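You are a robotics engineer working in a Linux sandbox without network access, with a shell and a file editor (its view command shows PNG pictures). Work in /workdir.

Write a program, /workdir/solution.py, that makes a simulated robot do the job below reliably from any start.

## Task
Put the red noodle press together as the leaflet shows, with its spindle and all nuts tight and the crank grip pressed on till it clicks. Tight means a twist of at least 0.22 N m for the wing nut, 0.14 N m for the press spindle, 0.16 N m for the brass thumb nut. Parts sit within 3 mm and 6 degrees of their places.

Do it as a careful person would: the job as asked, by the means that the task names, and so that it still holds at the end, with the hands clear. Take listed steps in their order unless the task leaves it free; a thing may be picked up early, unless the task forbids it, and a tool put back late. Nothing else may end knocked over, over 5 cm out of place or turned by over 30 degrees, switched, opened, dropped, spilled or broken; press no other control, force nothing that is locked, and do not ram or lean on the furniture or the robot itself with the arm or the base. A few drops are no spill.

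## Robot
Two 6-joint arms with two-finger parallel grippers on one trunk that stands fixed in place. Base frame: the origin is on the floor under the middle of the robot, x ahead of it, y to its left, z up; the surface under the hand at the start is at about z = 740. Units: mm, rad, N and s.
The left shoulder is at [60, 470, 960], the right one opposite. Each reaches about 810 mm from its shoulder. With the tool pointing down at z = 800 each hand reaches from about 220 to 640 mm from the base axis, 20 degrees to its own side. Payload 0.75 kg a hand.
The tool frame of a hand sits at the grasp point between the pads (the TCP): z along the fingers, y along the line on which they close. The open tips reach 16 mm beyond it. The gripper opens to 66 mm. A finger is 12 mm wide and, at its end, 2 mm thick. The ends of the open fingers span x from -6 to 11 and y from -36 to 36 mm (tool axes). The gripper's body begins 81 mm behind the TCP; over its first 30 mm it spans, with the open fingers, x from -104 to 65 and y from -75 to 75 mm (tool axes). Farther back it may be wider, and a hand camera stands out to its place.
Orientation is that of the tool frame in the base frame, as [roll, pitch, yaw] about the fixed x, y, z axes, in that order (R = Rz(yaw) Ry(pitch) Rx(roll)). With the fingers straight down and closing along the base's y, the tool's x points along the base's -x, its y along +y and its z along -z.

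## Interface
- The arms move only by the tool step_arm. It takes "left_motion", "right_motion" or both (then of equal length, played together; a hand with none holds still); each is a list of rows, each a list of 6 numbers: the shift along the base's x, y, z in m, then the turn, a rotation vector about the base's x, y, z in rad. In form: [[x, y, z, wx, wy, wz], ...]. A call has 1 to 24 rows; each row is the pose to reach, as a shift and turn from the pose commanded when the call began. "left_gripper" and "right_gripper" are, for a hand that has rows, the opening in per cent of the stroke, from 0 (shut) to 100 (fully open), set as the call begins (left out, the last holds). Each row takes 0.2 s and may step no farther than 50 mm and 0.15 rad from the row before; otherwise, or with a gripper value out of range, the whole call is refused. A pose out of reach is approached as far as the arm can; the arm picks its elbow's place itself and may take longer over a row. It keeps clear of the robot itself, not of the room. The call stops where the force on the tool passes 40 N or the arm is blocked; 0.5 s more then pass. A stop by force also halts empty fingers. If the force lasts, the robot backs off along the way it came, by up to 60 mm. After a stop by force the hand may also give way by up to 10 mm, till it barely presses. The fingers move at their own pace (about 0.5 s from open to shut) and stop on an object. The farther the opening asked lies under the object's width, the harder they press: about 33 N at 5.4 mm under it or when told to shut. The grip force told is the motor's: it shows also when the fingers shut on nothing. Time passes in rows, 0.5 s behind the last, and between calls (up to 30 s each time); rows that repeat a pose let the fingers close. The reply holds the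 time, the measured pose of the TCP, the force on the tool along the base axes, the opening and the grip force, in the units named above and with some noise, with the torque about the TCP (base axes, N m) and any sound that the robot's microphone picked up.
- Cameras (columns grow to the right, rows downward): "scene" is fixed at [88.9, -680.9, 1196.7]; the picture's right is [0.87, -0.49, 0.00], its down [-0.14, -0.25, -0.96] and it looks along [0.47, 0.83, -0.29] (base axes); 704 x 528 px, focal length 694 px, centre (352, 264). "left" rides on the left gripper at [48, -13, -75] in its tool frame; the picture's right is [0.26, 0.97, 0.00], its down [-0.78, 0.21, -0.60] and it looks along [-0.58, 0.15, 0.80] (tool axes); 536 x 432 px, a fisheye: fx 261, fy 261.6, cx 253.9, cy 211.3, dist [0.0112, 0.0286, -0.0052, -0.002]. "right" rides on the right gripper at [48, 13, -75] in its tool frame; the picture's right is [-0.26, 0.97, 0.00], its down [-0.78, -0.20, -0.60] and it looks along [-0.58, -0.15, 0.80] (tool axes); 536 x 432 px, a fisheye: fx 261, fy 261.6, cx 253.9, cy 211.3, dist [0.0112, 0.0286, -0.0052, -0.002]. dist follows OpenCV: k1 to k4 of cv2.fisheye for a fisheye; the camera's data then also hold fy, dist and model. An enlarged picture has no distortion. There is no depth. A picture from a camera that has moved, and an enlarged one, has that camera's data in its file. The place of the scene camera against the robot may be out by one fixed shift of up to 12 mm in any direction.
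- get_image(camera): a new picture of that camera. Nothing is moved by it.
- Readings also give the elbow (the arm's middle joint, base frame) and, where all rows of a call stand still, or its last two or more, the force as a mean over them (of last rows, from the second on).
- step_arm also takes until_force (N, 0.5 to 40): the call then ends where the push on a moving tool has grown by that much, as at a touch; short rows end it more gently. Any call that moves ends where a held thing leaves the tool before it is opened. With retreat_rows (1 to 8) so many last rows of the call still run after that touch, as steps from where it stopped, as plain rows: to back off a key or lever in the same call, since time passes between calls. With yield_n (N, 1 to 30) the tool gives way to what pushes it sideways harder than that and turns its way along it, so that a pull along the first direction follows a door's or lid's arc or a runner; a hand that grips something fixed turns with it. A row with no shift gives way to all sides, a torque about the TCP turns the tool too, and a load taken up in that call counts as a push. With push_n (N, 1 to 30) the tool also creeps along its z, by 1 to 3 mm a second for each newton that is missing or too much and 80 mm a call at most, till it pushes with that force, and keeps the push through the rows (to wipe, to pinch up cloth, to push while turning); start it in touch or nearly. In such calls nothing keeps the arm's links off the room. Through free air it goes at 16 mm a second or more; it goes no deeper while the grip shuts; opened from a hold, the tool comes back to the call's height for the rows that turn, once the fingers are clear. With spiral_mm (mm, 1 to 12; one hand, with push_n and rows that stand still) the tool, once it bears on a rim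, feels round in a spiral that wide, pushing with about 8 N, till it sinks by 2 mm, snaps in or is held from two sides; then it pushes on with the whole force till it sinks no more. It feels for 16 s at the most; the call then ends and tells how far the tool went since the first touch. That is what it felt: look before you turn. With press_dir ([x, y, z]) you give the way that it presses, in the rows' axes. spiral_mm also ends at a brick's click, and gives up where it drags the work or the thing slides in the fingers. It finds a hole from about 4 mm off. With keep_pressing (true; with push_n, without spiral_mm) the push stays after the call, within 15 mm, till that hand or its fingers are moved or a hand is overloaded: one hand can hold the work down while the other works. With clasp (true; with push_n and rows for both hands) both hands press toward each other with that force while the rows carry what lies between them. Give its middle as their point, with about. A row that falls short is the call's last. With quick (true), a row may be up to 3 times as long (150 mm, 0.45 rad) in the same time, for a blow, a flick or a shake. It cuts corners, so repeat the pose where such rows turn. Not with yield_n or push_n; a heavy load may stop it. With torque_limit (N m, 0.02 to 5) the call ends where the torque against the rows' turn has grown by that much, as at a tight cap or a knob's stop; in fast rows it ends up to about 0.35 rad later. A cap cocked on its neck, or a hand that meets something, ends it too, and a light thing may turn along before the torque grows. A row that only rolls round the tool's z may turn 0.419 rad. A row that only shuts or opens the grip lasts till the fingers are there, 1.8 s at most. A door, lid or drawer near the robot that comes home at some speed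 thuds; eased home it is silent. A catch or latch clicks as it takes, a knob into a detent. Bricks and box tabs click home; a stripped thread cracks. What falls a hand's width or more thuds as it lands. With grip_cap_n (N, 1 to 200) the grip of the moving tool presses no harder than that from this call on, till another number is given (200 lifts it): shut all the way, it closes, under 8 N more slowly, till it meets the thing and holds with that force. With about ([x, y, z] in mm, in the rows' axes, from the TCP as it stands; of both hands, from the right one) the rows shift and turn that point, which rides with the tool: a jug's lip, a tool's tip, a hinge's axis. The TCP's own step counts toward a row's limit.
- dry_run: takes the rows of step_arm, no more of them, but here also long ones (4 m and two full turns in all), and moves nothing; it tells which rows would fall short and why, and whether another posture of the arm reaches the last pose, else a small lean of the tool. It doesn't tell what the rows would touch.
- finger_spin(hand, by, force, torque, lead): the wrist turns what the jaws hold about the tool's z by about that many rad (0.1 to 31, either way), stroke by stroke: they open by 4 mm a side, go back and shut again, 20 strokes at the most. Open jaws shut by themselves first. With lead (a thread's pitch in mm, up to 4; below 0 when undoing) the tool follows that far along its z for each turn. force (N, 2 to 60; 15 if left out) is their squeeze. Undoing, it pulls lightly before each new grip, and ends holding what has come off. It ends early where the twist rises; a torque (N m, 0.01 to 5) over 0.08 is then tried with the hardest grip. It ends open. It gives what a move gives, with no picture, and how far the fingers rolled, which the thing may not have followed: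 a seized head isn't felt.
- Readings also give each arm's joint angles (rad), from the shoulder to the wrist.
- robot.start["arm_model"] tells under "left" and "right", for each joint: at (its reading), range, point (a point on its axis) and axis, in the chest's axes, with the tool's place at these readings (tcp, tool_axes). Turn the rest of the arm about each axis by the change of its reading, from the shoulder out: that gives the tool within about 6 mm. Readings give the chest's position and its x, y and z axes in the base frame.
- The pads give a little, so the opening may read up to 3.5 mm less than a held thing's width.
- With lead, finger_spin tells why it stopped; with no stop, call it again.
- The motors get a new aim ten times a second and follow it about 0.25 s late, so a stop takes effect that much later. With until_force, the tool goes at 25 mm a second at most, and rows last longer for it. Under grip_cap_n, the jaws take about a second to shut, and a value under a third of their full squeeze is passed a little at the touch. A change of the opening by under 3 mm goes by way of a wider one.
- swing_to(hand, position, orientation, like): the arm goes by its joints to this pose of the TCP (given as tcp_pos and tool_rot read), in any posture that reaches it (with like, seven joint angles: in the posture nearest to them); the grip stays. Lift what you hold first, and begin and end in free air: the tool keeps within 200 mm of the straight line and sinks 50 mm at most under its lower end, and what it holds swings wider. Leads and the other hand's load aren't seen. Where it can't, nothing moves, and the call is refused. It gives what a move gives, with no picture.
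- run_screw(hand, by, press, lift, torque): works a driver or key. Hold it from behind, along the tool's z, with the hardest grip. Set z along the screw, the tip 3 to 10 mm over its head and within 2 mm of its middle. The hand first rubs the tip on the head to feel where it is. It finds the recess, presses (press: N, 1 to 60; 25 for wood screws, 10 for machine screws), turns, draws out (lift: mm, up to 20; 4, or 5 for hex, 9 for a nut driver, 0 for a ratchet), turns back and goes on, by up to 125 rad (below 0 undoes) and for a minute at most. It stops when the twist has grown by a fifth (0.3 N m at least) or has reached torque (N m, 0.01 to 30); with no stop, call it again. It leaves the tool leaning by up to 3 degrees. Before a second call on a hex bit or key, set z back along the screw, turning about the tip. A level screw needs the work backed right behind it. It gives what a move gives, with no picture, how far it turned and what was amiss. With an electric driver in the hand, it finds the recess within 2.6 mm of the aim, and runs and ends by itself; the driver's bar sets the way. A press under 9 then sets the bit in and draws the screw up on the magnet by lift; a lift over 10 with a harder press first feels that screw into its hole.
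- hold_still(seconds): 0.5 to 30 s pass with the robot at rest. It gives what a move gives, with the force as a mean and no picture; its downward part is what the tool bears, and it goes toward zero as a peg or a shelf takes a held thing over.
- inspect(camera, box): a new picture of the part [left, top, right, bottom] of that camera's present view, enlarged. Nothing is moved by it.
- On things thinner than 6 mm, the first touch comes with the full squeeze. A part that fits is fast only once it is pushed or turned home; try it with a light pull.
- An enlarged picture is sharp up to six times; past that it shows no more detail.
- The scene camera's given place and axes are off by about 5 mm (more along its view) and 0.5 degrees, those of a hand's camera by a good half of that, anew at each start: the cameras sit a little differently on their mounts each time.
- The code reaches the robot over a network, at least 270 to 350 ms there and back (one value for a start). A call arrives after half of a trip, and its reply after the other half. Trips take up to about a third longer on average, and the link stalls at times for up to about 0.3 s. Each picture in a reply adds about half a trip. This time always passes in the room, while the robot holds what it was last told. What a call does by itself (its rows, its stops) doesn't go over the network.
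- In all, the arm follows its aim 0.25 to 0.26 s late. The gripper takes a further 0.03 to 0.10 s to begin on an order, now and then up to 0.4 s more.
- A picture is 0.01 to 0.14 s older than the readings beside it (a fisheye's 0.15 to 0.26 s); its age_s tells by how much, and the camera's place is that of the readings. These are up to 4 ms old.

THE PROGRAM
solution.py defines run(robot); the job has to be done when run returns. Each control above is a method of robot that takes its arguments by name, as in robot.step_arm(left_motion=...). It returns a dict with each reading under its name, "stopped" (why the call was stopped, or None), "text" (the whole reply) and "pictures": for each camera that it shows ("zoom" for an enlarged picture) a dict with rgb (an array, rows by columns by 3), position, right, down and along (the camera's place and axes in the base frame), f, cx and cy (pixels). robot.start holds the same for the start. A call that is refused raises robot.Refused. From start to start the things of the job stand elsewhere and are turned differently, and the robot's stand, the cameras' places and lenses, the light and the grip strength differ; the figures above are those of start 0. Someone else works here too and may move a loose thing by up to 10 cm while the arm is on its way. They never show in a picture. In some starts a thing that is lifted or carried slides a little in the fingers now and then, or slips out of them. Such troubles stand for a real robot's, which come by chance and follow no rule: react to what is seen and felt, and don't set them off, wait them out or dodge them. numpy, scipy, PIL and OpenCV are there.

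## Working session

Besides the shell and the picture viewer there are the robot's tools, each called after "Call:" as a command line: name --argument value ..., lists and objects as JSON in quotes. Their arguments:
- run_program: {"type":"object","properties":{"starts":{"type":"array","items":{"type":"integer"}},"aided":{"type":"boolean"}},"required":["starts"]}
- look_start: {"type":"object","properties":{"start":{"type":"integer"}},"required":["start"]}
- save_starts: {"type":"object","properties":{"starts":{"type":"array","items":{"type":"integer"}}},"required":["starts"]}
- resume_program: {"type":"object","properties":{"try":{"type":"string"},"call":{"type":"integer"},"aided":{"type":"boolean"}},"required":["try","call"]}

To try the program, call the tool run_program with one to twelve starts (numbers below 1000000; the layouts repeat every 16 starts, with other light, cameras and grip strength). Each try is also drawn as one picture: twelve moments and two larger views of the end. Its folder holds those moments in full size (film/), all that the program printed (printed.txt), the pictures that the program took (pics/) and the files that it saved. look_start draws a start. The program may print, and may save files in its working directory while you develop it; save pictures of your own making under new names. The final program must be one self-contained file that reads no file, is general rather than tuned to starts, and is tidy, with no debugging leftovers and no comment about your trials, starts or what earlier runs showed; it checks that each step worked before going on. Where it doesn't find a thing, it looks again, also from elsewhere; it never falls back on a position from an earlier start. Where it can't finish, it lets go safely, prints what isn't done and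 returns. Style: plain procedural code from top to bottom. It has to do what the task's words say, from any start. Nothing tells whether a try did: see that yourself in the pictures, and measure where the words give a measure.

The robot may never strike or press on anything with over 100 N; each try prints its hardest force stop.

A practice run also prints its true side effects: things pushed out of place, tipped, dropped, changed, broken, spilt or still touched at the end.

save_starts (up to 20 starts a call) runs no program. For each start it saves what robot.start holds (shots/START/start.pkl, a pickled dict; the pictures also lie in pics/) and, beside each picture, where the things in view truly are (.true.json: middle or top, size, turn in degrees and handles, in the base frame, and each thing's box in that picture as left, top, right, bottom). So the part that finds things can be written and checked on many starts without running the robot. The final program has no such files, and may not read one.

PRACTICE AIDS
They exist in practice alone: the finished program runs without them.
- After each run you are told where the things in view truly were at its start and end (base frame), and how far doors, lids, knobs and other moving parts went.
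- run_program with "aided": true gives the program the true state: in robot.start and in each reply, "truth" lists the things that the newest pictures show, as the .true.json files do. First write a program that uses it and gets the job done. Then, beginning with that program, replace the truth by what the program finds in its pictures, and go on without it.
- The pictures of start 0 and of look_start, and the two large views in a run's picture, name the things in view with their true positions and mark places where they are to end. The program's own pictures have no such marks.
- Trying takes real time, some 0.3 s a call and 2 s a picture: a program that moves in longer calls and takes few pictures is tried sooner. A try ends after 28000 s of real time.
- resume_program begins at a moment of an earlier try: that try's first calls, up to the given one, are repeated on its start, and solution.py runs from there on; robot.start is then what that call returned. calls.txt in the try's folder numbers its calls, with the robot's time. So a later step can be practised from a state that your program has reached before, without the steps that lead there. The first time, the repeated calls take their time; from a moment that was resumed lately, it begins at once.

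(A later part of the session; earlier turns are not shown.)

```bash
cd /workdir; cat src/h_survey.py src/i_plan.py
```

```text
# ---------------------------------------------------------------- finding things on the table

def table_grid(x0, x1, y0, y1, step):
    return np.stack(np.meshgrid(np.arange(x0, x1, step), np.arange(y0, y1, step), TABLE), -1).reshape(-1, 3)


def in_sight(view, points, screens):
    pixels = project(view, points)
    seen = np.all((pixels > 10) & (pixels < np.array(view["tone"].shape[1::-1]) - 10), axis=1)
    seen[seen] = ~hidden(view["pose"][:3, 3], points[seen], view.get("fingers", []) + screens)
    return seen


def middle_of(body):
    return UP * body["bounds"].mean(0)


def radius_of(body):
    return length(np.concatenate(body["edges"])[:, :2]).max()


def table_scores(view, body, spots, turn, screens):
    """How well the body, so turned and moved to each of the spots, agrees with the view; NaN where unseen."""
    scores = np.full(len(spots), np.nan)
    cells = np.unique(spots[:, :2] // 120 @ (1, 100), return_inverse=True)[1]
    seen = in_sight(view, spots + carry(turn, middle_of(body)), screens)
    for cell in np.unique(cells[seen]):
        chosen = seen & (cells == cell)
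        centre = spots[chosen].mean(0)
        points, tangents = visible_edges(view, [(body, shifted(turn, centre))], count=45)
        if len(points) > 10:
            pixels = project(view, points + (spots[chosen] - centre)[:, None])
            shrink = int(np.clip(3.0 * view["f"] / length(centre - view["pose"][:3, 3]), 2, 8))
            scores[chosen] = edge_scores(view, pixels, image_normals(view, points, tangents)[1], shrink)
    return scores


def find_stand(job):
    """Find the stand roughly from the scene camera."""
    view = prepare(job["robot"].start["pictures"]["scene"])
    spots = table_grid(300, 760, -400, 450, 5.0)
    trials = []
    for yaw in np.arange(-30, 31, 6) * DEG:
        scores = np.nan_to_num(table_scores(view, SHAPES["stand"], spots, turning(2, yaw), []))
        trials.append((scores.max(), upright(*spots[scores.argmax()], yaw)))
    results = []
    for _, pose in sorted(trials, key=lambda trial: -trial[0])[:4]:
        motion, share, _ = locate(view, [(SHAPES["stand"], pose)], pose[:3, 3], np.diag([6, 6, 6, 0.01, 0.01, 0.05]))
        results.append((share, motion @ pose))
    share, pose = max(results, key=lambda result: result[0])
    job["things"]["stand"] = upright(*pose[:2, 3], TABLE, yaw_of(pose))
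    return share


def lying(kind, yaws):
    """The poses of a fallen part over the origin, with its top toward the yaws."""
    middle, height, rise = FALLEN[kind]
    return turning(2, yaws) @ frame(height * UP, (0, np.pi / 2 - rise, 0)) @ frame(-middle * UP, np.pi / 2 * UP)


def likely_poses(views, body, turns, spots, screens, count):
    """The spots, each with one of the turns, where the views agree best with the body."""
    scores = np.array([[table_scores(view, body, spots, turn, screens) for view in views] for turn in turns])
    scores = np.nansum(scores, 1) / (np.isfinite(scores).sum(1) + 0.7)
    best, found = scores.max(0), []
    while len(found) < count and best.max() > 0.17:
        index = best.argmax()
        found.append(shifted(turns[scores[:, index].argmax()], spots[index]))
        best[length(spots - spots[index]) < 20] = 0
    return found


def best_yaw(views, body, pose, period, others=()):
    """The pose turned about its own axis so that the body agrees best with the views."""
    poses = pose @ turning(2, np.arange(0, period, min(5 / radius_of(body), period / 6)))
    scores = np.zeros(len(poses))
    for view in views:
        shrink = int(np.clip(2.0 * view["f"] / length(pose[:3, 3] - view["pose"][:3, 3]), 2, 10))
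        for index, trial in enumerate(poses):
            points, tangents = visible_edges(view, [(body, trial)], list(others) + view.get("fingers", []), 150)
            if len(points) > 10:
                scores[index] += edge_scores(view, *image_normals(view, points, tangents), shrink)
    return poses[scores.argmax()]


def tint(view, body, pose, screens):
    """The thing's brightness and colour against the table round it, as logarithms."""
    reach = radius_of(body) + 2 * middle_of(body)[2] + 10
    spots = table_grid(-reach, reach, -reach, reach, reach / 25) + pose[:3, 3] * (1, 1, 0)
    spots = spots[in_sight(view, spots, screens)]
    covered = hidden(view["pose"][:3, 3], spots, [(body, pose)])
    if not 3 < covered.sum() < len(spots):
        return np.zeros(3)
    column, row = project(view, spots).round().astype(int).T
    red, green, blue = np.log(view["tone"][row, column]).T
    colours = np.c_[green, red - green, blue - green]
    return np.median(colours[covered], 0) - np.median(colours[~covered], 0)


def best_marked(views, mark, poses):
    """That one of the poses in which the views best show a small mark of the thing."""
    shares = [sum(fit(view, [(mark, trial)], trial[:3, 3], np.diag([0.7] * 3 + [0] * 3)[:3], view["fingers"], (4, 3))[1]
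                  for view in views) for trial in poses]
    return poses[np.argmax(shares)]


def best_views(views, kind, pose, screens):
    marks = carry(pose, np.concatenate(CORES[kind]["edges"])[::12, :3])
    seen = np.array([in_sight(view, marks, screens).mean() for view in views])
    detail = np.array([view["f"] / length((pose - view["pose"])[:3, 3]) for view in views])
    worth = (seen > 0.55) * (detail > 0.68) * seen ** 3 * detail
    return [views[index] for index in np.argsort(worth)[::-1][:3] if worth[index] > 0.3 * max(worth)]


def judge(views, kind, pose, pivot, freedom, screens):
    """Fit the thing in each view; returns how well its edges and colour fit, and its mean pose."""
    shares, tints, changes = [], [], []
    for view in views:
        widest = int(7 * view["f"] / length(pivot - view["pose"][:3, 3]))
        reaches = (widest, 9, 5, 3) if widest > 12 else (9, 5, 3)
        motion, share, _ = fit(view, [(SHAPES[kind], pose)], pivot, freedom, screens + view["fingers"], reaches)
        shares.append(share)
        tints.append(tint(view, SHAPES[kind], motion @ pose, screens))
        changes.append(np.r_[(carry(motion, pivot) - pivot) * (1, 1, 0), rotation_vector(motion)])
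    stain = length((np.mean(tints, 0) - TINTS[kind]) * (0.3, 1, 1)) if kind in TINTS else 0
    return ((np.mean(shares) + max(shares)) / 2 - max(stain - 0.13, 0),
            about(pivot, *np.split(np.average(changes, 0, np.array(shares) ** 4 + 1e-9), 2)) @ pose)


def examine(views, kind, pose, screens):
    """Fit the whole thing in the nearest views; returns how well it fits there, and its pose."""
    views, freedom = best_views(views, kind, pose, screens), np.diag([2.5, 2.5, 1.5, 0, 0, 0.08])[[0, 1, 2, 5]]
    if not views:
        return 0.0, pose
    if standing(pose):
        if kind in PERIODS:
            pose = best_yaw(views[:2], SHAPES[kind], pose, PERIODS[kind] / (4 if kind == "wheel" else 1), screens)
        quality, pose = judge(views, kind, pose, pose[:3, 3], freedom, screens)
        return quality, best_marked(views, PIN, pose @ turning(2, AZIMUTHS[::9])) if kind == "wheel" else pose
    pivot, results = carry(pose, FALLEN[kind][0] * UP), []
    freedom = np.r_[freedom, [np.r_[0, 0, 0, pose[:3, 2] * 0.25 * (kind in PERIODS)]]]
    for end in (0, np.pi):
        _, trial = judge(views, kind, about(pivot, turn=end * UP) @ pose, pivot, freedom, screens)
        results.append(judge(views, kind, trial, pivot, freedom, screens))
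    quality, pose = max(results, key=lambda result: result[0])
    return quality, best_marked(views, DOUGH, [result[1] for result in results]) if kind == "barrel" else pose


def search(job, names, views, spots, fallen=False):
    """Look for these things, all of one kind, among the free spots; those found are entered in the job."""
    kind, names, screens = kind_of(names[0]), list(names), press_bodies(job)
    spots = spots[distance_to(bodies_of(job), spots + 4 * UP) > 7]
    turns = turning(2, np.arange(0, 90, 18 if kind == "block" else 90) * DEG)
    poses = likely_poses(views, CORES[kind], turns, spots, screens, 4 + 3 * len(names)) if kind != "spindle" else []
    if kind == "spindle" and "block" in job["things"]:
        poses = [shifted(job["things"]["block"], 4 * UP)]
    if fallen and kind in FALLEN:
        turns = lying(kind, np.arange(0, np.pi * (1 if kind in ("barrel", "piston") else 2), min(9 / FALLEN[kind][0], 0.35)))
        poses += likely_poses(views, SHAPES[kind], turns, spots, screens, 5)
    results = [examine(views, kind, pose, screens) for pose in poses]
    results = [(quality - 0.1 * sum(length((miss - pose)[:3, 3]) < 12 for miss in job["misses"]), pose)
               for quality, pose in results]
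    for quality, pose in sorted(results, key=lambda result: -result[0]):
        middle = carry(pose, middle_of(SHAPES[kind]))
        if names and quality > (0.3 if kind == "spindle" else 0.45) and distance_to(bodies_of(job), middle[None])[0] > 5:
            job["things"][names.pop(0)] = pose


def work_area(job):
    x, y = job["things"]["stand"][:2, 3]
    return table_grid(x - 310, x + 170, y - 345, y + 290, 4.0)


def missing(job, kind):
    names = [name for name in PARTS + ("block",) if kind_of(name) == kind]
    held = [arm["load"][0] for arm in job["arms"].values() if arm["load"]]
    return [name for name in names if name not in job["things"] and name not in held]


def search_missing(job, views, fallen=None):
    """Search the views for all that is missing; one kind may have fallen over."""
    for kind in sorted(SEARCH_ORDER, key=lambda kind: kind == fallen):
        if missing(job, kind) and (kind != "spindle" or kind == fallen):
            search(job, missing(job, kind), views, work_area(job), kind == fallen)
    if fallen != "spindle" and missing(job, "spindle") and "block" in job["things"]:
        job["things"]["spindle"] = shifted(job["things"]["block"], 4 * UP)


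def look_over(job, arm, elevation=1.2, swing=0.0):
    """Views of this arm's side of the table."""
    side = np.sign(arm["shoulder"][1])
    targets = carry(job["things"]["stand"], ((50, side * 165 - 20, 0), (-150, side * 200 - 20, 0), (-130, side * 50, 0)))
    views = [view_from(job, arm, target, 400, elevation, side * swing) for target in targets]
    return [view for view in views if view]


def look_behind(job, arm, elevation=0.95):
    side = np.sign(arm["shoulder"][1])
    view = view_from(job, arm, carry(job["things"]["stand"], (105, 0, 0)), 300, elevation, -side * 0.7, spread=0.42)
    return [view] if view else []


def survey(job):
    """Calibrate both arms against the stand and find the parts and what stands near them."""
    if find_stand(job) < 0.5:
        raise Setback("the stand isn't in the scene camera's view")
    views = []
    for arm in job["arms"].values():
        side = np.sign(arm["shoulder"][1])
        for distance, elevation, swing, roll in ((420, 0.8, 0, 0), (330, 0.55, 0.6, 0.3), (330, 0.7, -0.6, -0.3),
                                                 (340, 1.0, 0.2, -0.3), (380, 0.6, -0.2, 0.3)):
            if len(arm["sightings"]) < 3 or not arm["finger sightings"]:
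                view = view_from(job, arm, carry(job["things"]["stand"], (0, 0, 90)), distance, elevation,
                                 side * swing, side * roll, 0.45)
                if not arm["finger sightings"]:
                    sight_fingers(job, arm)
                views += [view] if view and sight_stand(job, arm, place_view(arm, view)) else []
        if not arm["sightings"]:
            raise Setback("the %s hand's camera doesn't show the stand" % arm["hand"])
        views += look_over(job, arm)
    views = [place_view(job["arms"][view["hand"]], view) for view in views]
    search_missing(job, views)
    search(job, ["tub %d" % number for number in range(4)], views, work_area(job))
    search_again(job, PARTS)


def search_again(job, wanted, fallen=None):
    """Look from other sides till the wanted parts are found."""
    job["headroom"] = 180
    for elevation, swing in ((1.05, 0.6), (1.0, -0.5), (0.8, 0.2)):
        for arm in job["arms"].values():
            if any(name in missing(job, kind_of(name)) for name in wanted):
                search_missing(job, look_behind(job, arm, elevation - 0.1) + look_over(job, arm, elevation, swing), fallen)
    job["headroom"] = 40


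def look_round(job, arm, spot, distance=330, spread=0.5):
    """Views of a spot on the table from up to three sides."""
    views = [view_from(job, arm, spot * (1, 1, 0) + TABLE * UP, distance, elevation, swing, spread=spread)
             for elevation, swing in ((1.2, 0.0), (0.95, 0.6), (0.95, -0.6))]
    return [view for view in views if view]


def find_again(job, name):
    """Survey the loose things anew, since this part, last known near some spot, has moved or fallen."""
    kind, known, views = kind_of(name), dict(job["things"]), []
    job["headroom"] = 180
    for arm in sorted(job["arms"].values(), key=lambda arm: arm is not job["last arm"]):
        if name in known and not views:
            views += look_round(job, arm, known[name][:3, 3])
        views += look_over(job, arm, 1.15, job["chance"].uniform(-0.3, 0.5))
    for other in PARTS + ("block",):
        if other not in job["fitted"]:
            job["things"].pop(other, None)
    search_missing(job, views, kind)
    for other, pose in known.items():
        if kind_of(other) != kind:
            job["things"].setdefault(other, pose)
    search_again(job, [name], kind)
    if name in job["things"] and not standing(job["things"][name]):
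        spot = carry(job["things"][name], FALLEN[kind][0] * UP)
        views = look_round(job, min(job["arms"].values(), key=lambda arm: length(arm["shoulder"] - spot)), spot, 220, 0.35)
        job["things"][name] = examine(views, kind, job["things"][name], press_bodies(job))[1]


# ---------------------------------------------------------------- choosing grips
# A grip is an azimuth in the part's frame and a tilt of the fingers from straight down.

AZIMUTHS = np.arange(36) * 10 * DEG
TILTS = np.array([0, 10, 20, 28, 35, 42, 48, 55, 63]) * DEG
# Where the fingertips' lowest corner goes, the width held, the opening before, and the handiest tilt.
GRIPS = {
    "sieve": ((-68, 0, 3), 13.6, 32, 0.3),
    "die": ((0, 0, 18.3), 41.6, 56, 0.55),
    "ring": ((0, 0, 1.2), 54, 66, 0.5),
    "barrel": ((0, 0, 45), 52, 66, 0.7),
    "piston": ((0, 0, 23), 42, 56, 0.6),
    "cross head": ((0, 0, 3), 30, 46, 0.5),
    "wing nut": ((0, 0, 2.5), 16, 30, 0.6),
    "spindle": ((0, 0, 85), 28, 44, 0.8),
    "wheel": ((0, 0, 11.5), 26, 40, 0.65),
    "thumb nut": ((0, 0, 7), 27, 41, 0.7),
    "crank grip": ((0, 0, 13), 16, 30, 0.7),
}
# The grips that a part's shape allows, and the turns of it that its seat allows, in steps of the azimuths.
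GRIP_SIDES = {"sieve": [0, 18], "cross head": [9, 27], "wing nut": [34, 35, 0, 1, 2, 16, 17, 18, 19, 20]}
SEAT_TURNS = {"sieve": [0], "cross head": [0, 18], "wheel": [0, 9, 18, 27]}
# Tilts and pinches that serve only to move a part out of an awkward place, or to stand it up.
ANY_TILTS = np.r_[-140:-60:10, -63, -55, -48, -42, -35, -28, -20, -10, TILTS / DEG, 70:141:10] * DEG
PINCHES = {
    "sieve": [((x, 0, 3), 13.6, 32, [0, 18]) for x in (-80, -50)],
    "cross head": [((0, y, 3), 30, 46, [9, 27]) for y in (-35, 35)],
    "wing nut": [((0, 0, 11), 38, 54, [8, 9, 10, 26, 27, 28])],
    "wheel": [((-41.5 * np.cos(a), -41.5 * np.sin(a), 2), 7, 22, [(side + 9) % 36, (side + 27) % 36])
              for side, a in enumerate(AZIMUTHS) if side % 9 in (3, 6)],
}


def main_pinch(kind):
    return GRIPS[kind][:3] + (GRIP_SIDES.get(kind, list(range(36))),)


def grip_pose(spot, azimuth, tilt):
    """The tool's pose in the part's frame, with the pads over the spot."""
    turn, side = heading(azimuth, tilt), np.where(tilt < 0, -1, 1)
    beyond = 5 * np.sin(tilt) - 5.6 * side * np.cos(tilt)
    ahead = np.stack(np.broadcast_arrays(beyond * np.cos(azimuth), beyond * np.sin(azimuth), 0), -1)
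    return shifted(turn, spot + ahead - turn[..., :3, :3] @ TIP - 5.6 * side[..., None] * turn[..., :3, 0])


def drawn_back(poses, share=1.0):
    """The tool, drawn back from a grip so that its camera has the part in full view."""
    return shifted(poses, share * (15 * UP - 45 * poses[..., :3, 2]))


def way_costs(job, arm, ways, opening, bodies, costs=0.0):
    """Add what it costs to go through each list of poses: infinity where the arm can't or would touch something."""
    joints = joints_for(arm, np.stack(ways))
    able = in_range(joints).all(0) & (abs(np.diff(joints, axis=0)).max((0, -1), initial=0) < 1.2) & np.isfinite(costs)
    room = np.where(able, 24.0, 0)
    for stop in joints:
        able = room > 2
        if able.any():
            room[able] = np.minimum(room[able], clearance(job, arm, stop[able], opening, bodies))
    return np.maximum(costs, np.where(room > 2, strain(joints).max(0) + 6 / np.maximum(room - 1, 1), np.inf))


def lift_for(name):
    return 58 if name == "spindle" else max(30, SEATS[name][2] + 10)


def table_costs(job, arm, name, pose, pinch, tilts=TILTS):
    """The cost of each grip (azimuth, tilt) for taking the part up from this pose, or putting it down there."""
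    (spot, width, opening, sides), others = pinch, bodies_of(job, [name])
    grips = pose @ grip_pose(spot, AZIMUTHS[sides, None], tilts)
    costs = np.full((36, len(tilts)), np.inf)
    costs[sides] = np.where((abs(grips[..., 2, 1]) < 0.2) & (grips[..., 2, 2] < -0.4), 0, np.inf)
    costs[sides] = way_costs(job, arm, [drawn_back(grips, share) for share in (0, 0.3, 0.6, 1)], opening,
                             others + [(SHAPES[kind_of(name)], pose)], costs[sides])
    costs[sides] = way_costs(job, arm, [shifted(grips, lift_for(name) * UP)], width, others, costs[sides])
    return costs


def seat_of(job, name):
    """The part's pose on the finished press, before any turn about its own axis."""
    mate, spot, _ = SEATS[name]
    pose = job["things"][mate]
    return upright(*carry(pose, spot), yaw_of(pose))


def stroke_room(costs, most):
    """For each azimuth, by how many steps the hand can turn clockwise from there."""
    able = np.isfinite(costs)
    return np.cumprod([np.roll(able, steps, 0) for steps in range(most + 1)], 0).sum(0) - 1


def seat_costs(job, arm, name):
    """The cost of each grip, told in the seat's frame, for bringing the part to its seat and leaving it there."""
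    kind, bodies, width = kind_of(name), bodies_of(job, [name]), GRIPS[kind_of(name)][1]
    grips = seat_of(job, name) @ grip_pose(GRIPS[kind][0], AZIMUTHS[:, None], TILTS)
    above = shifted(grips, (26 if name == "sieve" else SEATS[name][2] + 12) * UP)
    sight = (above[..., None, :3, :] @ np.array([(x, 0, z, 1) for x in (0, 30) for z in (-30, -45, -60, -75)])[..., None])
    costs = np.where(distance_to(bodies, sight[..., 0], 20.0).min(-1) > 14, 0, np.inf)
    costs = way_costs(job, arm, [grips, drawn_back(grips, 0.5), drawn_back(grips)], min(width + 9, STROKE), bodies, costs)
    if kind in THREADS:
        costs = costs + 0.25 * (10 - stroke_room(costs, 10))
    back = above[..., :3, 0] * (1, 1, 0)
    back /= length(back)[..., None]
    swept = rim_of(kind, seat_of(job, name)) + (above - grips)[0, 0, :3, 3] + np.multiply.outer((20, 45), back[:, :1])
    blocked = (distance_to(bodies, swept, 9.0).min((0, 2)) < 4) | (name == "sieve")
    costs = np.min([way_costs(job, arm, [shifted(above, far * way) for far in (0, 20, 45, 80)], width, bodies, start)
                    for way, start in ((-job["things"]["stand"][:3, 0], costs),
                                       (back, np.where(blocked[:, None], np.inf, costs)))], 0)
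    return costs + 1.5 * (TILTS - GRIPS[kind][3]) ** 2


def best_match(taking, leaving, turns):
    """The cheapest (cost, azimuth's index, tilt's index, turn) that both takes a part up and leaves it, so turned."""
    totals = np.stack([taking + np.roll(leaving, -turn, 0) for turn in turns], -1)
    side, tilt, turn = np.unravel_index(totals.argmin(), totals.shape)
    return totals.min(), side, tilt, AZIMUTHS[turns[turn]]


def free_places(job, name):
    """Poses among the parts on the table in which this one can be put down for a moment, the roomiest first."""
    kind, stand, others = kind_of(name), job["things"]["stand"], bodies_of(job, [name])
    if name == "spindle":
        return [shifted(job["things"]["block"], 4 * UP)]
    spots = table_grid(-240, -80, -190, 200, 20.0) - TABLE * UP
    spots = carry(stand, spots[(abs(spots[:, 1]) > 100) | (name == "sieve" or "sieve" in job["fitted"])])
    room = np.min([distance_to(others, spots + z * UP) for z in (5, 60)], 0)
    liking, places = np.minimum(room, 80) - 0.05 * length(spots - spots.mean(0)), []
    for _ in range(14):
        spot = spots[liking.argmax()]
        liking[length(spots - spot) < 45] = -np.inf
        for yaw in np.array([-40, 40, 0, -80, 80]) * DEG if kind in GRIP_SIDES else [0]:
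            pose = upright(*spot, yaw - np.pi / 2 * (kind == "cross head"))
            rim = rim_of(kind, pose)
            if distance_to(others, rim).min() > 12 and carry(inverse(stand), rim)[:, 0].min() > -280:
                places.append(pose)
    return places


def spare_place(job, arm):
    """The handiest free pose on the table for the held part, gripped as it is."""
    name, held = arm["load"]
    kind = kind_of(name)
    poses = (np.reshape(free_places(job, name), (-1, 1, 4, 4)) @ turning(2, AZIMUTHS[table_turns(kind)])).reshape(-1, 4, 4)
    grips = poses @ inverse(held)
    costs = way_costs(job, arm, [grips, drawn_back(grips), shifted(grips, lift_for(name) * UP)], arm["pinch"][2], bodies_of(job))
    if not np.isfinite(costs).any():
        raise Setback("there is no place to put the %s down" % kind)
    return poses[costs.argmin()]


def cheapest(moves):
    return min(moves + [{"cost": np.inf}], key=lambda move: move["cost"])


def table_turns(kind):
    """The turns, in steps of the azimuths, by which a part may be put down otherwise than planned."""
    return [0] if kind == "sieve" else [0, 18] if kind in GRIP_SIDES else list(range(36))


def best_move(job, name, start, end, pinch, tilts, turns, leaving=None):
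    """The cheapest way to move the part between two poses with one grip."""
    moves = []
    for hand, arm in job["arms"].items():
        taking = table_costs(job, arm, name, start, pinch, tilts)
        if np.isfinite(taking).any():
            cost, side, tilt, turn = best_match(
                taking, leaving[hand] if leaving else table_costs(job, arm, name, end, pinch, tilts) + 0.5 * abs(tilts), turns)
            moves.append({"cost": cost, "name": name, "arm": arm, "pinch": pinch, "pose": end @ turning(2, turn),
                          "grip": grip_pose(pinch[0], AZIMUTHS[side], tilts[tilt]), "final": bool(leaving)})
    return cheapest(moves)


def plan_move(job, name):
    """The next move toward the part's seat: straight there, or to a place where a better grip can be had."""
    kind, pose, seat = kind_of(name), job["things"][name], seat_of(job, name)
    leaving = {hand: seat_costs(job, arm, name) for hand, arm in job["arms"].items()}
    stops, onward = free_places(job, name), {}

    def to_seat(start):
        return best_move(job, name, start, seat, main_pinch(kind), TILTS, SEAT_TURNS.get(kind, range(36)), leaving)

    best = to_seat(pose)
    for pinch, tilts in [(main_pinch(kind), TILTS)] + [(pinch, ANY_TILTS) for pinch in [main_pinch(kind)] + PINCHES.get(kind, [])]:
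        least = min(table_costs(job, arm, name, pose, pinch, tilts).min() for arm in job["arms"].values())
        least += np.min(list(leaving.values())) + 3
        for index, stop in enumerate(stops):
            if best["cost"] <= least:
                break
            if index not in onward:
                onward[index] = to_seat(stop)["cost"] + 1.5
            if onward[index] < best["cost"]:
                move = best_move(job, name, pose, stop, pinch, tilts, table_turns(kind))
                best = cheapest([best, {**move, "cost": move["cost"] + onward[index]}])
        if best["cost"] < 9:
            break
    return best
```

```bash
cd /workdir; cat src/j_handle.py src/k_screw.py
```

```text
# ---------------------------------------------------------------- taking parts and putting them in place

def freedom_of(kind, pose, shift, lean, spin):
    """Rows of freedom for a part: shifts along the base axes, leans and, unless it is round, its spin."""
    rows = np.zeros((6, 6))
    rows[:3, :3], rows[3:, 3:] = np.diag(np.ones(3) * shift), (pose[:3, :3] * (lean, lean, spin * (kind in PERIODS))).T
    return rows[rows.any(1)]


def sight_part(job, arm, name):
    """Find a part on the table from close by; False if it isn't where it was."""
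    kind, pose = kind_of(name), job["things"][name]
    view = photograph(job, arm, rim_of(kind, pose), 28)
    screens = view["fingers"] + [body for body in bodies_of(job, [name]) if length((body[1] - pose)[:3, 3]) < 150]
    pivot = carry(pose, GRIPS[kind][0])
    freedom = freedom_of(kind, pose, (3, 3, 1.2), 0.03 if kind == "spindle" or lean_of(pose) > 0.03 else 0.003, 0.1)
    motion, share, _ = locate(view, [(SHAPES[kind], pose)], pivot, freedom, screens, 4)
    if share > 0.42:
        job["things"][name] = motion @ pose
    else:
        job["misses"].append(pose)
    return share > 0.42


def set_grip(job, arm, opening):
    go(job, arm, [], opening, wait=1)


def holding(arm):
    return -5 < arm["opening"] - arm["pinch"][1] < 3


def levelled(pose, point):
    """The pose set upright about the given point of its own."""
    turn = turning(2, yaw_of(pose))
    return shifted(turn, carry(pose, point) - carry(turn, point))


def take(job, move):
    """Pick a part up with the grip of this move."""
    name, arm, (spot, _, opening, _) = move["name"], move["arm"], move["pinch"]
    kind, job["move"] = kind_of(name), move

    def grip_on(pose):
        return (levelled(pose, spot) if standing(pose) else pose) @ move["grip"]

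    travel(job, arm, drawn_back(grip_on(job["things"][name])), opening)
    if not sight_part(job, arm, name):
        raise Setback("the %s was no longer where it had been" % kind)
    goal, arm["pinch"] = grip_on(job["things"][name]), move["pinch"]
    glide(job, arm, drawn_back(goal, 0.3), 8.0)
    glide(job, arm, drawn_back(goal, 0.12), 4.0)
    settle(job, arm, goal, 0.9)
    held = inverse(tool_now(arm)) @ job["things"][name]
    set_grip(job, arm, 0)
    if not holding(arm):
        raise Setback("the fingers closed to %.0f mm on the %s" % (arm["opening"], kind))
    held[1, 3] -= carry(held, spot)[1]
    del job["things"][name]
    arm["load"] = (name, held)
    glide(job, arm, shifted(goal, lift_for(name) * UP), 8.0)


def sight_load(job, arm, view):
    """Find how the held part sits in the fingers."""
    name, held = arm["load"]
    kind, tool = kind_of(name), tool_now(arm)
    pose, pivot = tool @ held, carry(tool, TIP - 4 * UP)
    results = []
    for doubt in (1, 4):
        rows = np.diag([0.8 * doubt, 0.5, 0.8 * doubt, 0.012, 0.025 * doubt, 0.012])
        freedom = np.c_[rows[:, :3] @ tool[:3, :3].T, rows[:, 3:] @ tool[:3, :3].T]
        if kind in ("wing nut", "spindle", "wheel", "thumb nut"):
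            freedom = np.r_[freedom, [np.r_[0, 0, 0, 0.05 * pose[:3, 2]]]]
        results.append(locate(view, [(SHAPES[kind], pose)], pivot, freedom, view["fingers"] + press_bodies(job)))
        if results[0][1] > 0.55:
            break
    motion, share, _ = max(results, key=lambda result: result[1])
    if share < 0.33:
        raise Setback("the %s isn't seen in the fingers" % kind)
    arm["load"] = (name, inverse(tool) @ motion @ pose)


def look_at_load(job, arm):
    sight_load(job, arm, photograph(job, arm, rim_of(kind_of(arm["load"][0]), tool_now(arm) @ arm["load"][1])))


def sight_press(job, view, pivot, screens):
    """The small motion that takes the press from where it is thought to be to where this view shows it."""
    motion, share, _ = locate(view, press_bodies(job), pivot, np.diag([2.0] * 3 + [0.005] * 3), view["fingers"] + screens)
    return motion if share > 0.4 else np.eye(4)


def aim_load(job, arm, seat):
    """Look at the held part and the press together; returns the tool's pose that puts the part in its seat."""
    name = arm["load"][0]
    kind, mouth = kind_of(name), seat[:3, 3] + SEATS[name][2] * UP
    points = np.r_[rim_of(kind, tool_now(arm) @ arm["load"][1]), ball_points(mouth, 42)]
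    view = photograph(job, arm, points, 5)
    sight_load(job, arm, view)
    screens, mate = [(SHAPES[kind], tool_now(arm) @ arm["load"][1])], SEATS[name][0]
    motion = sight_press(job, view, mouth, screens)
    if mate != "stand":
        screens += view["fingers"] + [(body, motion @ pose) for body, pose in press_bodies(job, mate)]
        finer, share, _ = locate(view, [(SHAPES[mate], motion @ job["things"][mate])], mouth,
                                 freedom_of(mate, seat, (0.8, 0.8, 0.3), 0, 0.03), screens)
        motion = finer @ motion if share > 0.45 else motion
    return motion @ seat @ inverse(arm["load"][1])


def height_above(arm, goal):
    origin = arm["load"][1][:3, 3]
    return (carry(tool_now(arm), origin) - carry(goal, origin))[2]


def lower(job, arm, goal, start, end):
    """Lower the held part from one height above its seat to another; returns by how much it stays behind."""
    top = shifted(goal, start * UP)
    go(job, arm, straight(arm, top, shifted(goal, end * UP), 3.0), since=joints_for(arm, top))
    return height_above(arm, goal) - end


def feel_round(job, arm, goal, height, radius):
    """Circle with a light push, so that the part drops in where it fits; returns by how much it stays behind."""
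    angles = np.linspace(0, 4 * np.pi, 22)
    circling = radius * np.sin(np.linspace(0, np.pi, 22))[:, None] ** 0.5 * np.c_[np.cos(angles), np.sin(angles), 0 * angles]
    path = joints_for(arm, shifted(goal, np.nan_to_num(circling) + height * UP))
    go(job, arm, path, since=path[0])
    return height_above(arm, goal) - height


def insert(job, arm, goal, depth):
    """Let the held part down by the depth, to where it should come to rest; False if it sticks on the way."""
    origin = arm["load"][1][:3, 3]
    searches = ((1.2, 0), (1.2, -8), (1.2, 16), (2.5, -8)) if arm["load"][0] == "wheel" else ((1.5, 0), (3.0, 0))
    glide(job, arm, shifted(goal, (depth + 7) * UP), 4.0)
    settle(job, arm, shifted(goal, (depth + 3) * UP), 0.6, origin)
    heights = np.r_[depth + 3, np.arange(depth - 9, 0, -14), -4]
    for start, stop in zip(heights, heights[1:]):
        behind, allowed = lower(job, arm, goal, start, stop), 6.3 if stop > 0 else 7.3
        for radius, degrees in searches:
            if behind > allowed:
                goal = about(carry(goal, origin), turn=degrees * DEG * UP) @ goal
                behind = feel_round(job, arm, goal, stop, radius)
        if behind > allowed:
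            return False
    return True


def press_on(job, arm, goal):
    """Bear down on the held crank grip, a little harder each time, till it clicks; then ease off and open."""
    joints, force = joints_for(arm, shifted(goal, -4 * UP)), 0
    while not clicked(job) and force < 10:
        force += 2
        go(job, arm, [joints] * 2, since=joints, push=(force - 1, force))
    go(job, arm, [joints_now(arm)] * 2, GRIPS["crank grip"][1] + 9, since=joints_now(arm), push=(force / 2, 0))


def clicked(job):
    return max(job["heard"].rfind("snap"), job["heard"].rfind("click")) > job["heard"].rfind("pop")


def draw_back(job, arm):
    """Draw the hand back from a grip, or lift its load, as far as the arm reaches."""
    tool = tool_now(arm)
    path = straight(arm, tool, shifted(tool, 20 * UP) if arm["load"] else drawn_back(tool), 8.0)
    if in_range(path[0]):
        go(job, arm, path[np.cumprod(in_range(path)) > 0])


def let_go(job, arm):
    """Open the fingers and draw the hand back."""
    name, held = arm["load"]
    job["things"][name], arm["load"] = tool_now(arm) @ held, None
    set_grip(job, arm, arm["pinch"][1] + 9)
    draw_back(job, arm)


def put_down(job, arm, pose):
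    """Set the held part down on the table."""
    name = arm["load"][0]
    travel(job, arm, shifted(pose @ inverse(arm["load"][1]), lift_for(name) * UP))
    look_at_load(job, arm)
    goal = pose @ inverse(arm["load"][1])
    if name != "spindle":
        settle(job, arm, shifted(goal, 5 * UP), 1.0, arm["load"][1][:3, 3])
        lower(job, arm, goal, 5, -1.5)
    elif not insert(job, arm, goal, 45):
        raise Setback("the spindle doesn't go back into its block")
    let_go(job, arm)
    job["things"][name] = upright(*job["things"][name][:2, 3], pose[2, 3], yaw_of(job["things"][name]))


def sight_seated(job, arm, name):
    """Find a part that was left on the press, where it was let go or in its seat; False if it isn't seen there."""
    kind, left = kind_of(name), job["things"][name]
    home = upright(*seat_of(job, name)[:3, 3], yaw_of(left))
    view = photograph(job, arm, np.r_[rim_of(kind, left), ball_points(home[:3, 3], 55)], 5)
    motion = sight_press(job, view, home[:3, 3], [(SHAPES[kind], left)])
    screens, results = view["fingers"] + [(body, motion @ place) for body, place in press_bodies(job)], []
    for pose in (left, motion @ home):
        freedom = freedom_of(kind, pose, (1, 1, 2), 0.02, 0.005 if kind in THREADS else 0.05)
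        change, share, _ = locate(view, [(SHAPES[kind], pose)], pose[:3, 3], freedom, screens)
        results.append((share, inverse(motion) @ change @ pose))
    share, pose = max(results, key=lambda result: result[0])
    job["things"][name] = pose if share > 0.4 else left
    return share > 0.4


def seated(job, name):
    """Whether the part, as last seen, is down in its seat; that guides all parts but the sieve, which has a stop."""
    gap = inverse(seat_of(job, name)) @ job["things"][name]
    return (length(gap[:2, 3]) < 4.5 and abs(gap[2, 3]) < 2.4 and lean_of(gap) < 4.5 * DEG
            and (name != "sieve" or (gap[0, 3] > -0.5 and abs(yaw_of(gap)) < 4 * DEG))
            and (name != "crank grip" or clicked(job)))


def slide_in(job, arm, seat):
    """Bring the held sieve in under the platform and slide it between the rails up to their stop."""
    ahead, loose = seat[:3, 0], bodies_of(job, ["stand"])
    starts = [far for far in (80, 60, 40) if distance_to(loose, rim_of("sieve", seat) - far * ahead + 26 * UP).min() > 5]
    travel(job, arm, shifted(seat @ inverse(arm["load"][1]), 26 * UP - max(starts, default=20) * ahead))
    goal = aim_load(job, arm, seat)
    slide = max([far for far in (40, 25, 12) if distance_to(loose, rim_of("sieve", seat) - far * ahead).min() > 5], default=6)
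    settle(job, arm, shifted(goal, 11 * UP - slide * ahead), 0.7, arm["load"][1][:3, 3])
    glide(job, arm, shifted(goal, 2.5 * UP - slide * ahead), 4.0)
    short, beyond = shifted(goal, 2 * UP - 6 * ahead), shifted(goal, 5 * ahead - UP)
    settle(job, arm, short, 0.9, arm["load"][1][:3, 3], 3)
    go(job, arm, straight(arm, short, beyond, 2.0), since=joints_for(arm, short))


def fit_part(job, arm, seat):
    """Bring the held part over its seat and let it down as far as it goes freely; returns the tool's pose there."""
    name = arm["load"][0]
    rest = THREADS[kind_of(name)][1] if kind_of(name) in THREADS else CATCH * (name == "crank grip")
    depth = SEATS[name][2] - rest
    travel(job, arm, shifted(seat @ inverse(arm["load"][1]), (rest + depth + 14) * UP))
    for _ in range(3):
        goal = shifted(aim_load(job, arm, seat), rest * UP)
        if insert(job, arm, goal, depth):
            return goal
        glide(job, arm, shifted(goal, (depth + 8) * UP), 5.0)
    raise Setback("the %s doesn't go into its seat" % kind_of(name))


# ---------------------------------------------------------------- screwing
# The arms can't bring a hand straight above the press, so a slanting hand swings round the screw's axis.

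SWING_STEP = 5 * DEG


def turning_grip(kind, axis, azimuth, tilt):
    """The tool's pose for a stroke; the fingers reach a little farther than for carrying."""
    ahead = np.stack(np.broadcast_arrays(np.cos(azimuth), np.sin(azimuth), 0), -1)
    return shifted(grip_pose(GRIPS[kind][0], azimuth, tilt), axis + (6 if kind == "wing nut" else 2) * ahead)


def stroke_opening(kind):
    return 50 if kind == "wing nut" else GRIPS[kind][1] + 12


def stroke_ranges(job, name):
    """For each hand that reaches the part, its longest clockwise stroke: (tilt, first azimuth, span)."""
    kind, ranges = kind_of(name), {}
    azimuths = np.arange(0, 2 * np.pi, SWING_STEP)
    ends = [turning_grip(kind, axis, azimuths[:, None], TILTS)
            for axis in (seat_of(job, name)[:3, 3], job["things"][name][:3, 3] + 5 * UP)]
    ends.append(drawn_back(ends[1]))
    for hand, arm in job["arms"].items():
        stretched = joints_for(arm, np.stack(ends))[..., 2].min(0) < 0.82
        costs = way_costs(job, arm, ends, stroke_opening(kind), bodies_of(job, [name]), np.where(stretched, np.inf, 0))
        room = stroke_room(costs, 28)
        side, tilt = np.unravel_index((room - 6 * (TILTS - GRIPS[kind][3]) ** 2).argmax(), room.shape)
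        if room[side, tilt] > 2:
            ranges[hand] = (TILTS[tilt], azimuths[side], room[side, tilt] * SWING_STEP)
    if not ranges:
        raise Setback("no hand can turn the %s" % kind)
    return ranges


def choose_stroke(ranges, wings, snug, busy):
    """The (hand, azimuth, span) that turns the part farthest; pads on the wings' tips hold only a free nut."""
    strokes = []
    for hand, (_, first, span) in ranges.items():
        for delay in np.arange(0, span - 0.1, SWING_STEP):
            lag = 0 if wings is None else (wings - first + delay + 20 * DEG) % np.pi - 20 * DEG
            gain = span - delay - snug * max(22 * DEG - lag, 0)
            penalty = 9 * (lag > 100 * DEG) + snug * 3 * (lag > 65 * DEG or gain < 0.15)
            penalty += (hand != busy) * (0.3 if wings is None else 1.2)
            strokes.append((gain - penalty, hand, first - delay, span - delay))
    return max(strokes)[1:]


def swing(arm, start, axis, angle, sink):
    """The joints on the tool's way clockwise round an upright axis, sinking as it goes."""
    shares = np.linspace(0, 1, int(abs(angle) / 0.13) + 2)
    return joints_for(arm, np.array([about(axis, -sink * share * UP, -angle * share * UP) @ start for share in shares]))


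def turn(job, arm, kind, start, axis, angle, opening=None):
    """Turn what the fingers hold, or will hold when shut; returns the tool's new goal."""
    path = swing(arm, start, axis, angle, THREADS[kind][0] * angle / (2 * np.pi))
    go(job, arm, path[1:], opening, wait=int(opening is not None), since=path[0])
    return tool_at(arm, path[-1])


def reach_round(job, arm, kind, goal, axis):
    """Take the open hand round the part to where the next stroke begins."""
    angle = wrap(yaw_of(goal @ inverse(tool_now(arm))) - 0.3) + 0.3
    path = swing(arm, goal, axis, angle, 0)[::-1]
    raised = joints_for(arm, shifted(tool_at(arm, path), 4 * UP))
    go(job, arm, np.r_[raised[:-1], path[-1:]], stroke_opening(kind), wait=1)


def change_hands(job, before, arm, kind, goal):
    """Take the hand that was at the part away, and bring this one to the goal."""
    set_grip(job, before, stroke_opening(kind))
    draw_back(job, before)
    travel(job, arm, drawn_back(goal), stroke_opening(kind))
    glide(job, arm, drawn_back(goal, 0.25), 8.0)


def sight_on_thread(job, arm, name, pose):
    """The pose of a part on its thread as this hand's camera shows it."""
    kind = kind_of(name)
    marks = rim_of(kind, pose)
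    view = photograph(job, arm, marks[marks[:, 2] > carry(pose, GRIPS[kind][0])[2] - 25], 20)
    screens, pivot = view["fingers"] + press_bodies(job), carry(pose, GRIPS[kind][0])
    likeliest = best_yaw([view], SHAPES[kind], pose, PERIODS[kind], screens)
    results = []
    for trial in likeliest @ turning(2, np.arange(0, PERIODS[kind] - 0.1, np.pi / 6)):
        motion, share, _ = locate(view, [(SHAPES[kind], trial)], pivot, freedom_of(kind, trial, 1.2, 0.003, 0.12), screens)
        results.append((share, motion @ trial))
        if share > 0.53:
            break
    share, pose = max(results, key=lambda result: result[0])
    if share < 0.35:
        raise Setback("the %s isn't seen on its thread" % kind)
    return levelled(pose, GRIPS[kind][0])


def twist_home(job, arm, kind, goal, axis, span):
    """Turn a wing nut in small steps while the pads hold it; True once the twist is well over what is asked."""
    count, widest = int(span / (10 * DEG)) + 1, 0
    for step in range(count):
        goal = turn(job, arm, kind, goal, axis, span / count, None if step else 0)
        widest = max(widest, arm["opening"])
        if arm["moment"][2] > 0.52:
            return True
        if arm["opening"] < widest - 1.2 and widest > 30 and arm["moment"][2] > 0.2:
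            break
    return False


def screw_down(job, arm, name):
    """Turn a part that sits on its thread, stroke by stroke, till it is tight."""
    kind, pose, ranges = kind_of(name), job["things"][name], stroke_ranges(job, name)
    winged, (pitch, _) = kind == "wing nut", THREADS[kind]
    hand, twists, stance = choose_stroke(ranges, None, False, arm["hand"])[0], [], None
    for _ in range(70):
        if hand != stance:
            goal = turning_grip(kind, pose[:3, 3], ranges[hand][1], ranges[hand][0])
            change_hands(job, arm, job["arms"][hand], kind, goal)
            arm, stance = job["arms"][hand], hand
        else:
            reach_round(job, arm, kind, turning_grip(kind, pose[:3, 3], ranges[hand][1], ranges[hand][0]), pose[:3, 3])
        pose = job["things"][name] = sight_on_thread(job, arm, name, pose)
        left = (pose - seat_of(job, name))[2, 3]
        hand, azimuth, span = choose_stroke(ranges, yaw_of(pose) if winged else None, winged and left < 2.2, hand)
        if hand != stance:
            continue
        goal = turning_grip(kind, pose[:3, 3], azimuth, ranges[hand][0])
        if azimuth != ranges[hand][1]:
            reach_round(job, arm, kind, goal, pose[:3, 3])
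        if length((tool_now(arm) - goal)[:3, 3]) > 2:
            settle(job, arm, goal, 1.6)
        if winged and left < 2.2:
            if twist_home(job, arm, kind, goal, pose[:3, 3], span):
                break
        else:
            turn(job, arm, kind, goal, pose[:3, 3], span, 0)
            twists.append(arm["moment"][2])
            idle = np.median(twists[:-3]) if len(twists) > 7 else 0.08
            if not winged and left < 3.5 and len(twists) > 2 and min(twists[-3:]) > min(idle, 0.15) + 0.13:
                break
        pose = shifted(pose, -min(pitch * span / (2 * np.pi), max(left, 0)) * UP)
    else:
        raise Setback("the %s doesn't get tight" % kind)
    set_grip(job, arm, stroke_opening(kind))
    job["things"][name] = sight_on_thread(job, arm, name, pose)
    draw_back(job, arm)


def start_thread(job, arm, goal):
    """Give the held part its first turn under a light push, and leave it on its thread."""
    name, held = arm["load"]
    kind, axis, start = kind_of(name), (goal @ held)[:3, 3], shifted(goal, -4 * UP)
    path = swing(arm, start, axis, 2.0, 0)
    free = in_range(path) & (path[:, 2] > 0.8) & (clearance(job, arm, path, GRIPS[kind][1], bodies_of(job)) > 1)
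    free &= joints_for(arm, drawn_back(tool_at(arm, path)))[:, 2] > 0.7
    span = 2.0 * (np.cumprod(free[1:]).sum()) / (len(path) - 1)
    if span:
        turn(job, arm, kind, start, axis, span)
    job["things"][name], arm["load"] = upright(*axis, yaw_of(tool_now(arm) @ held)), None
```

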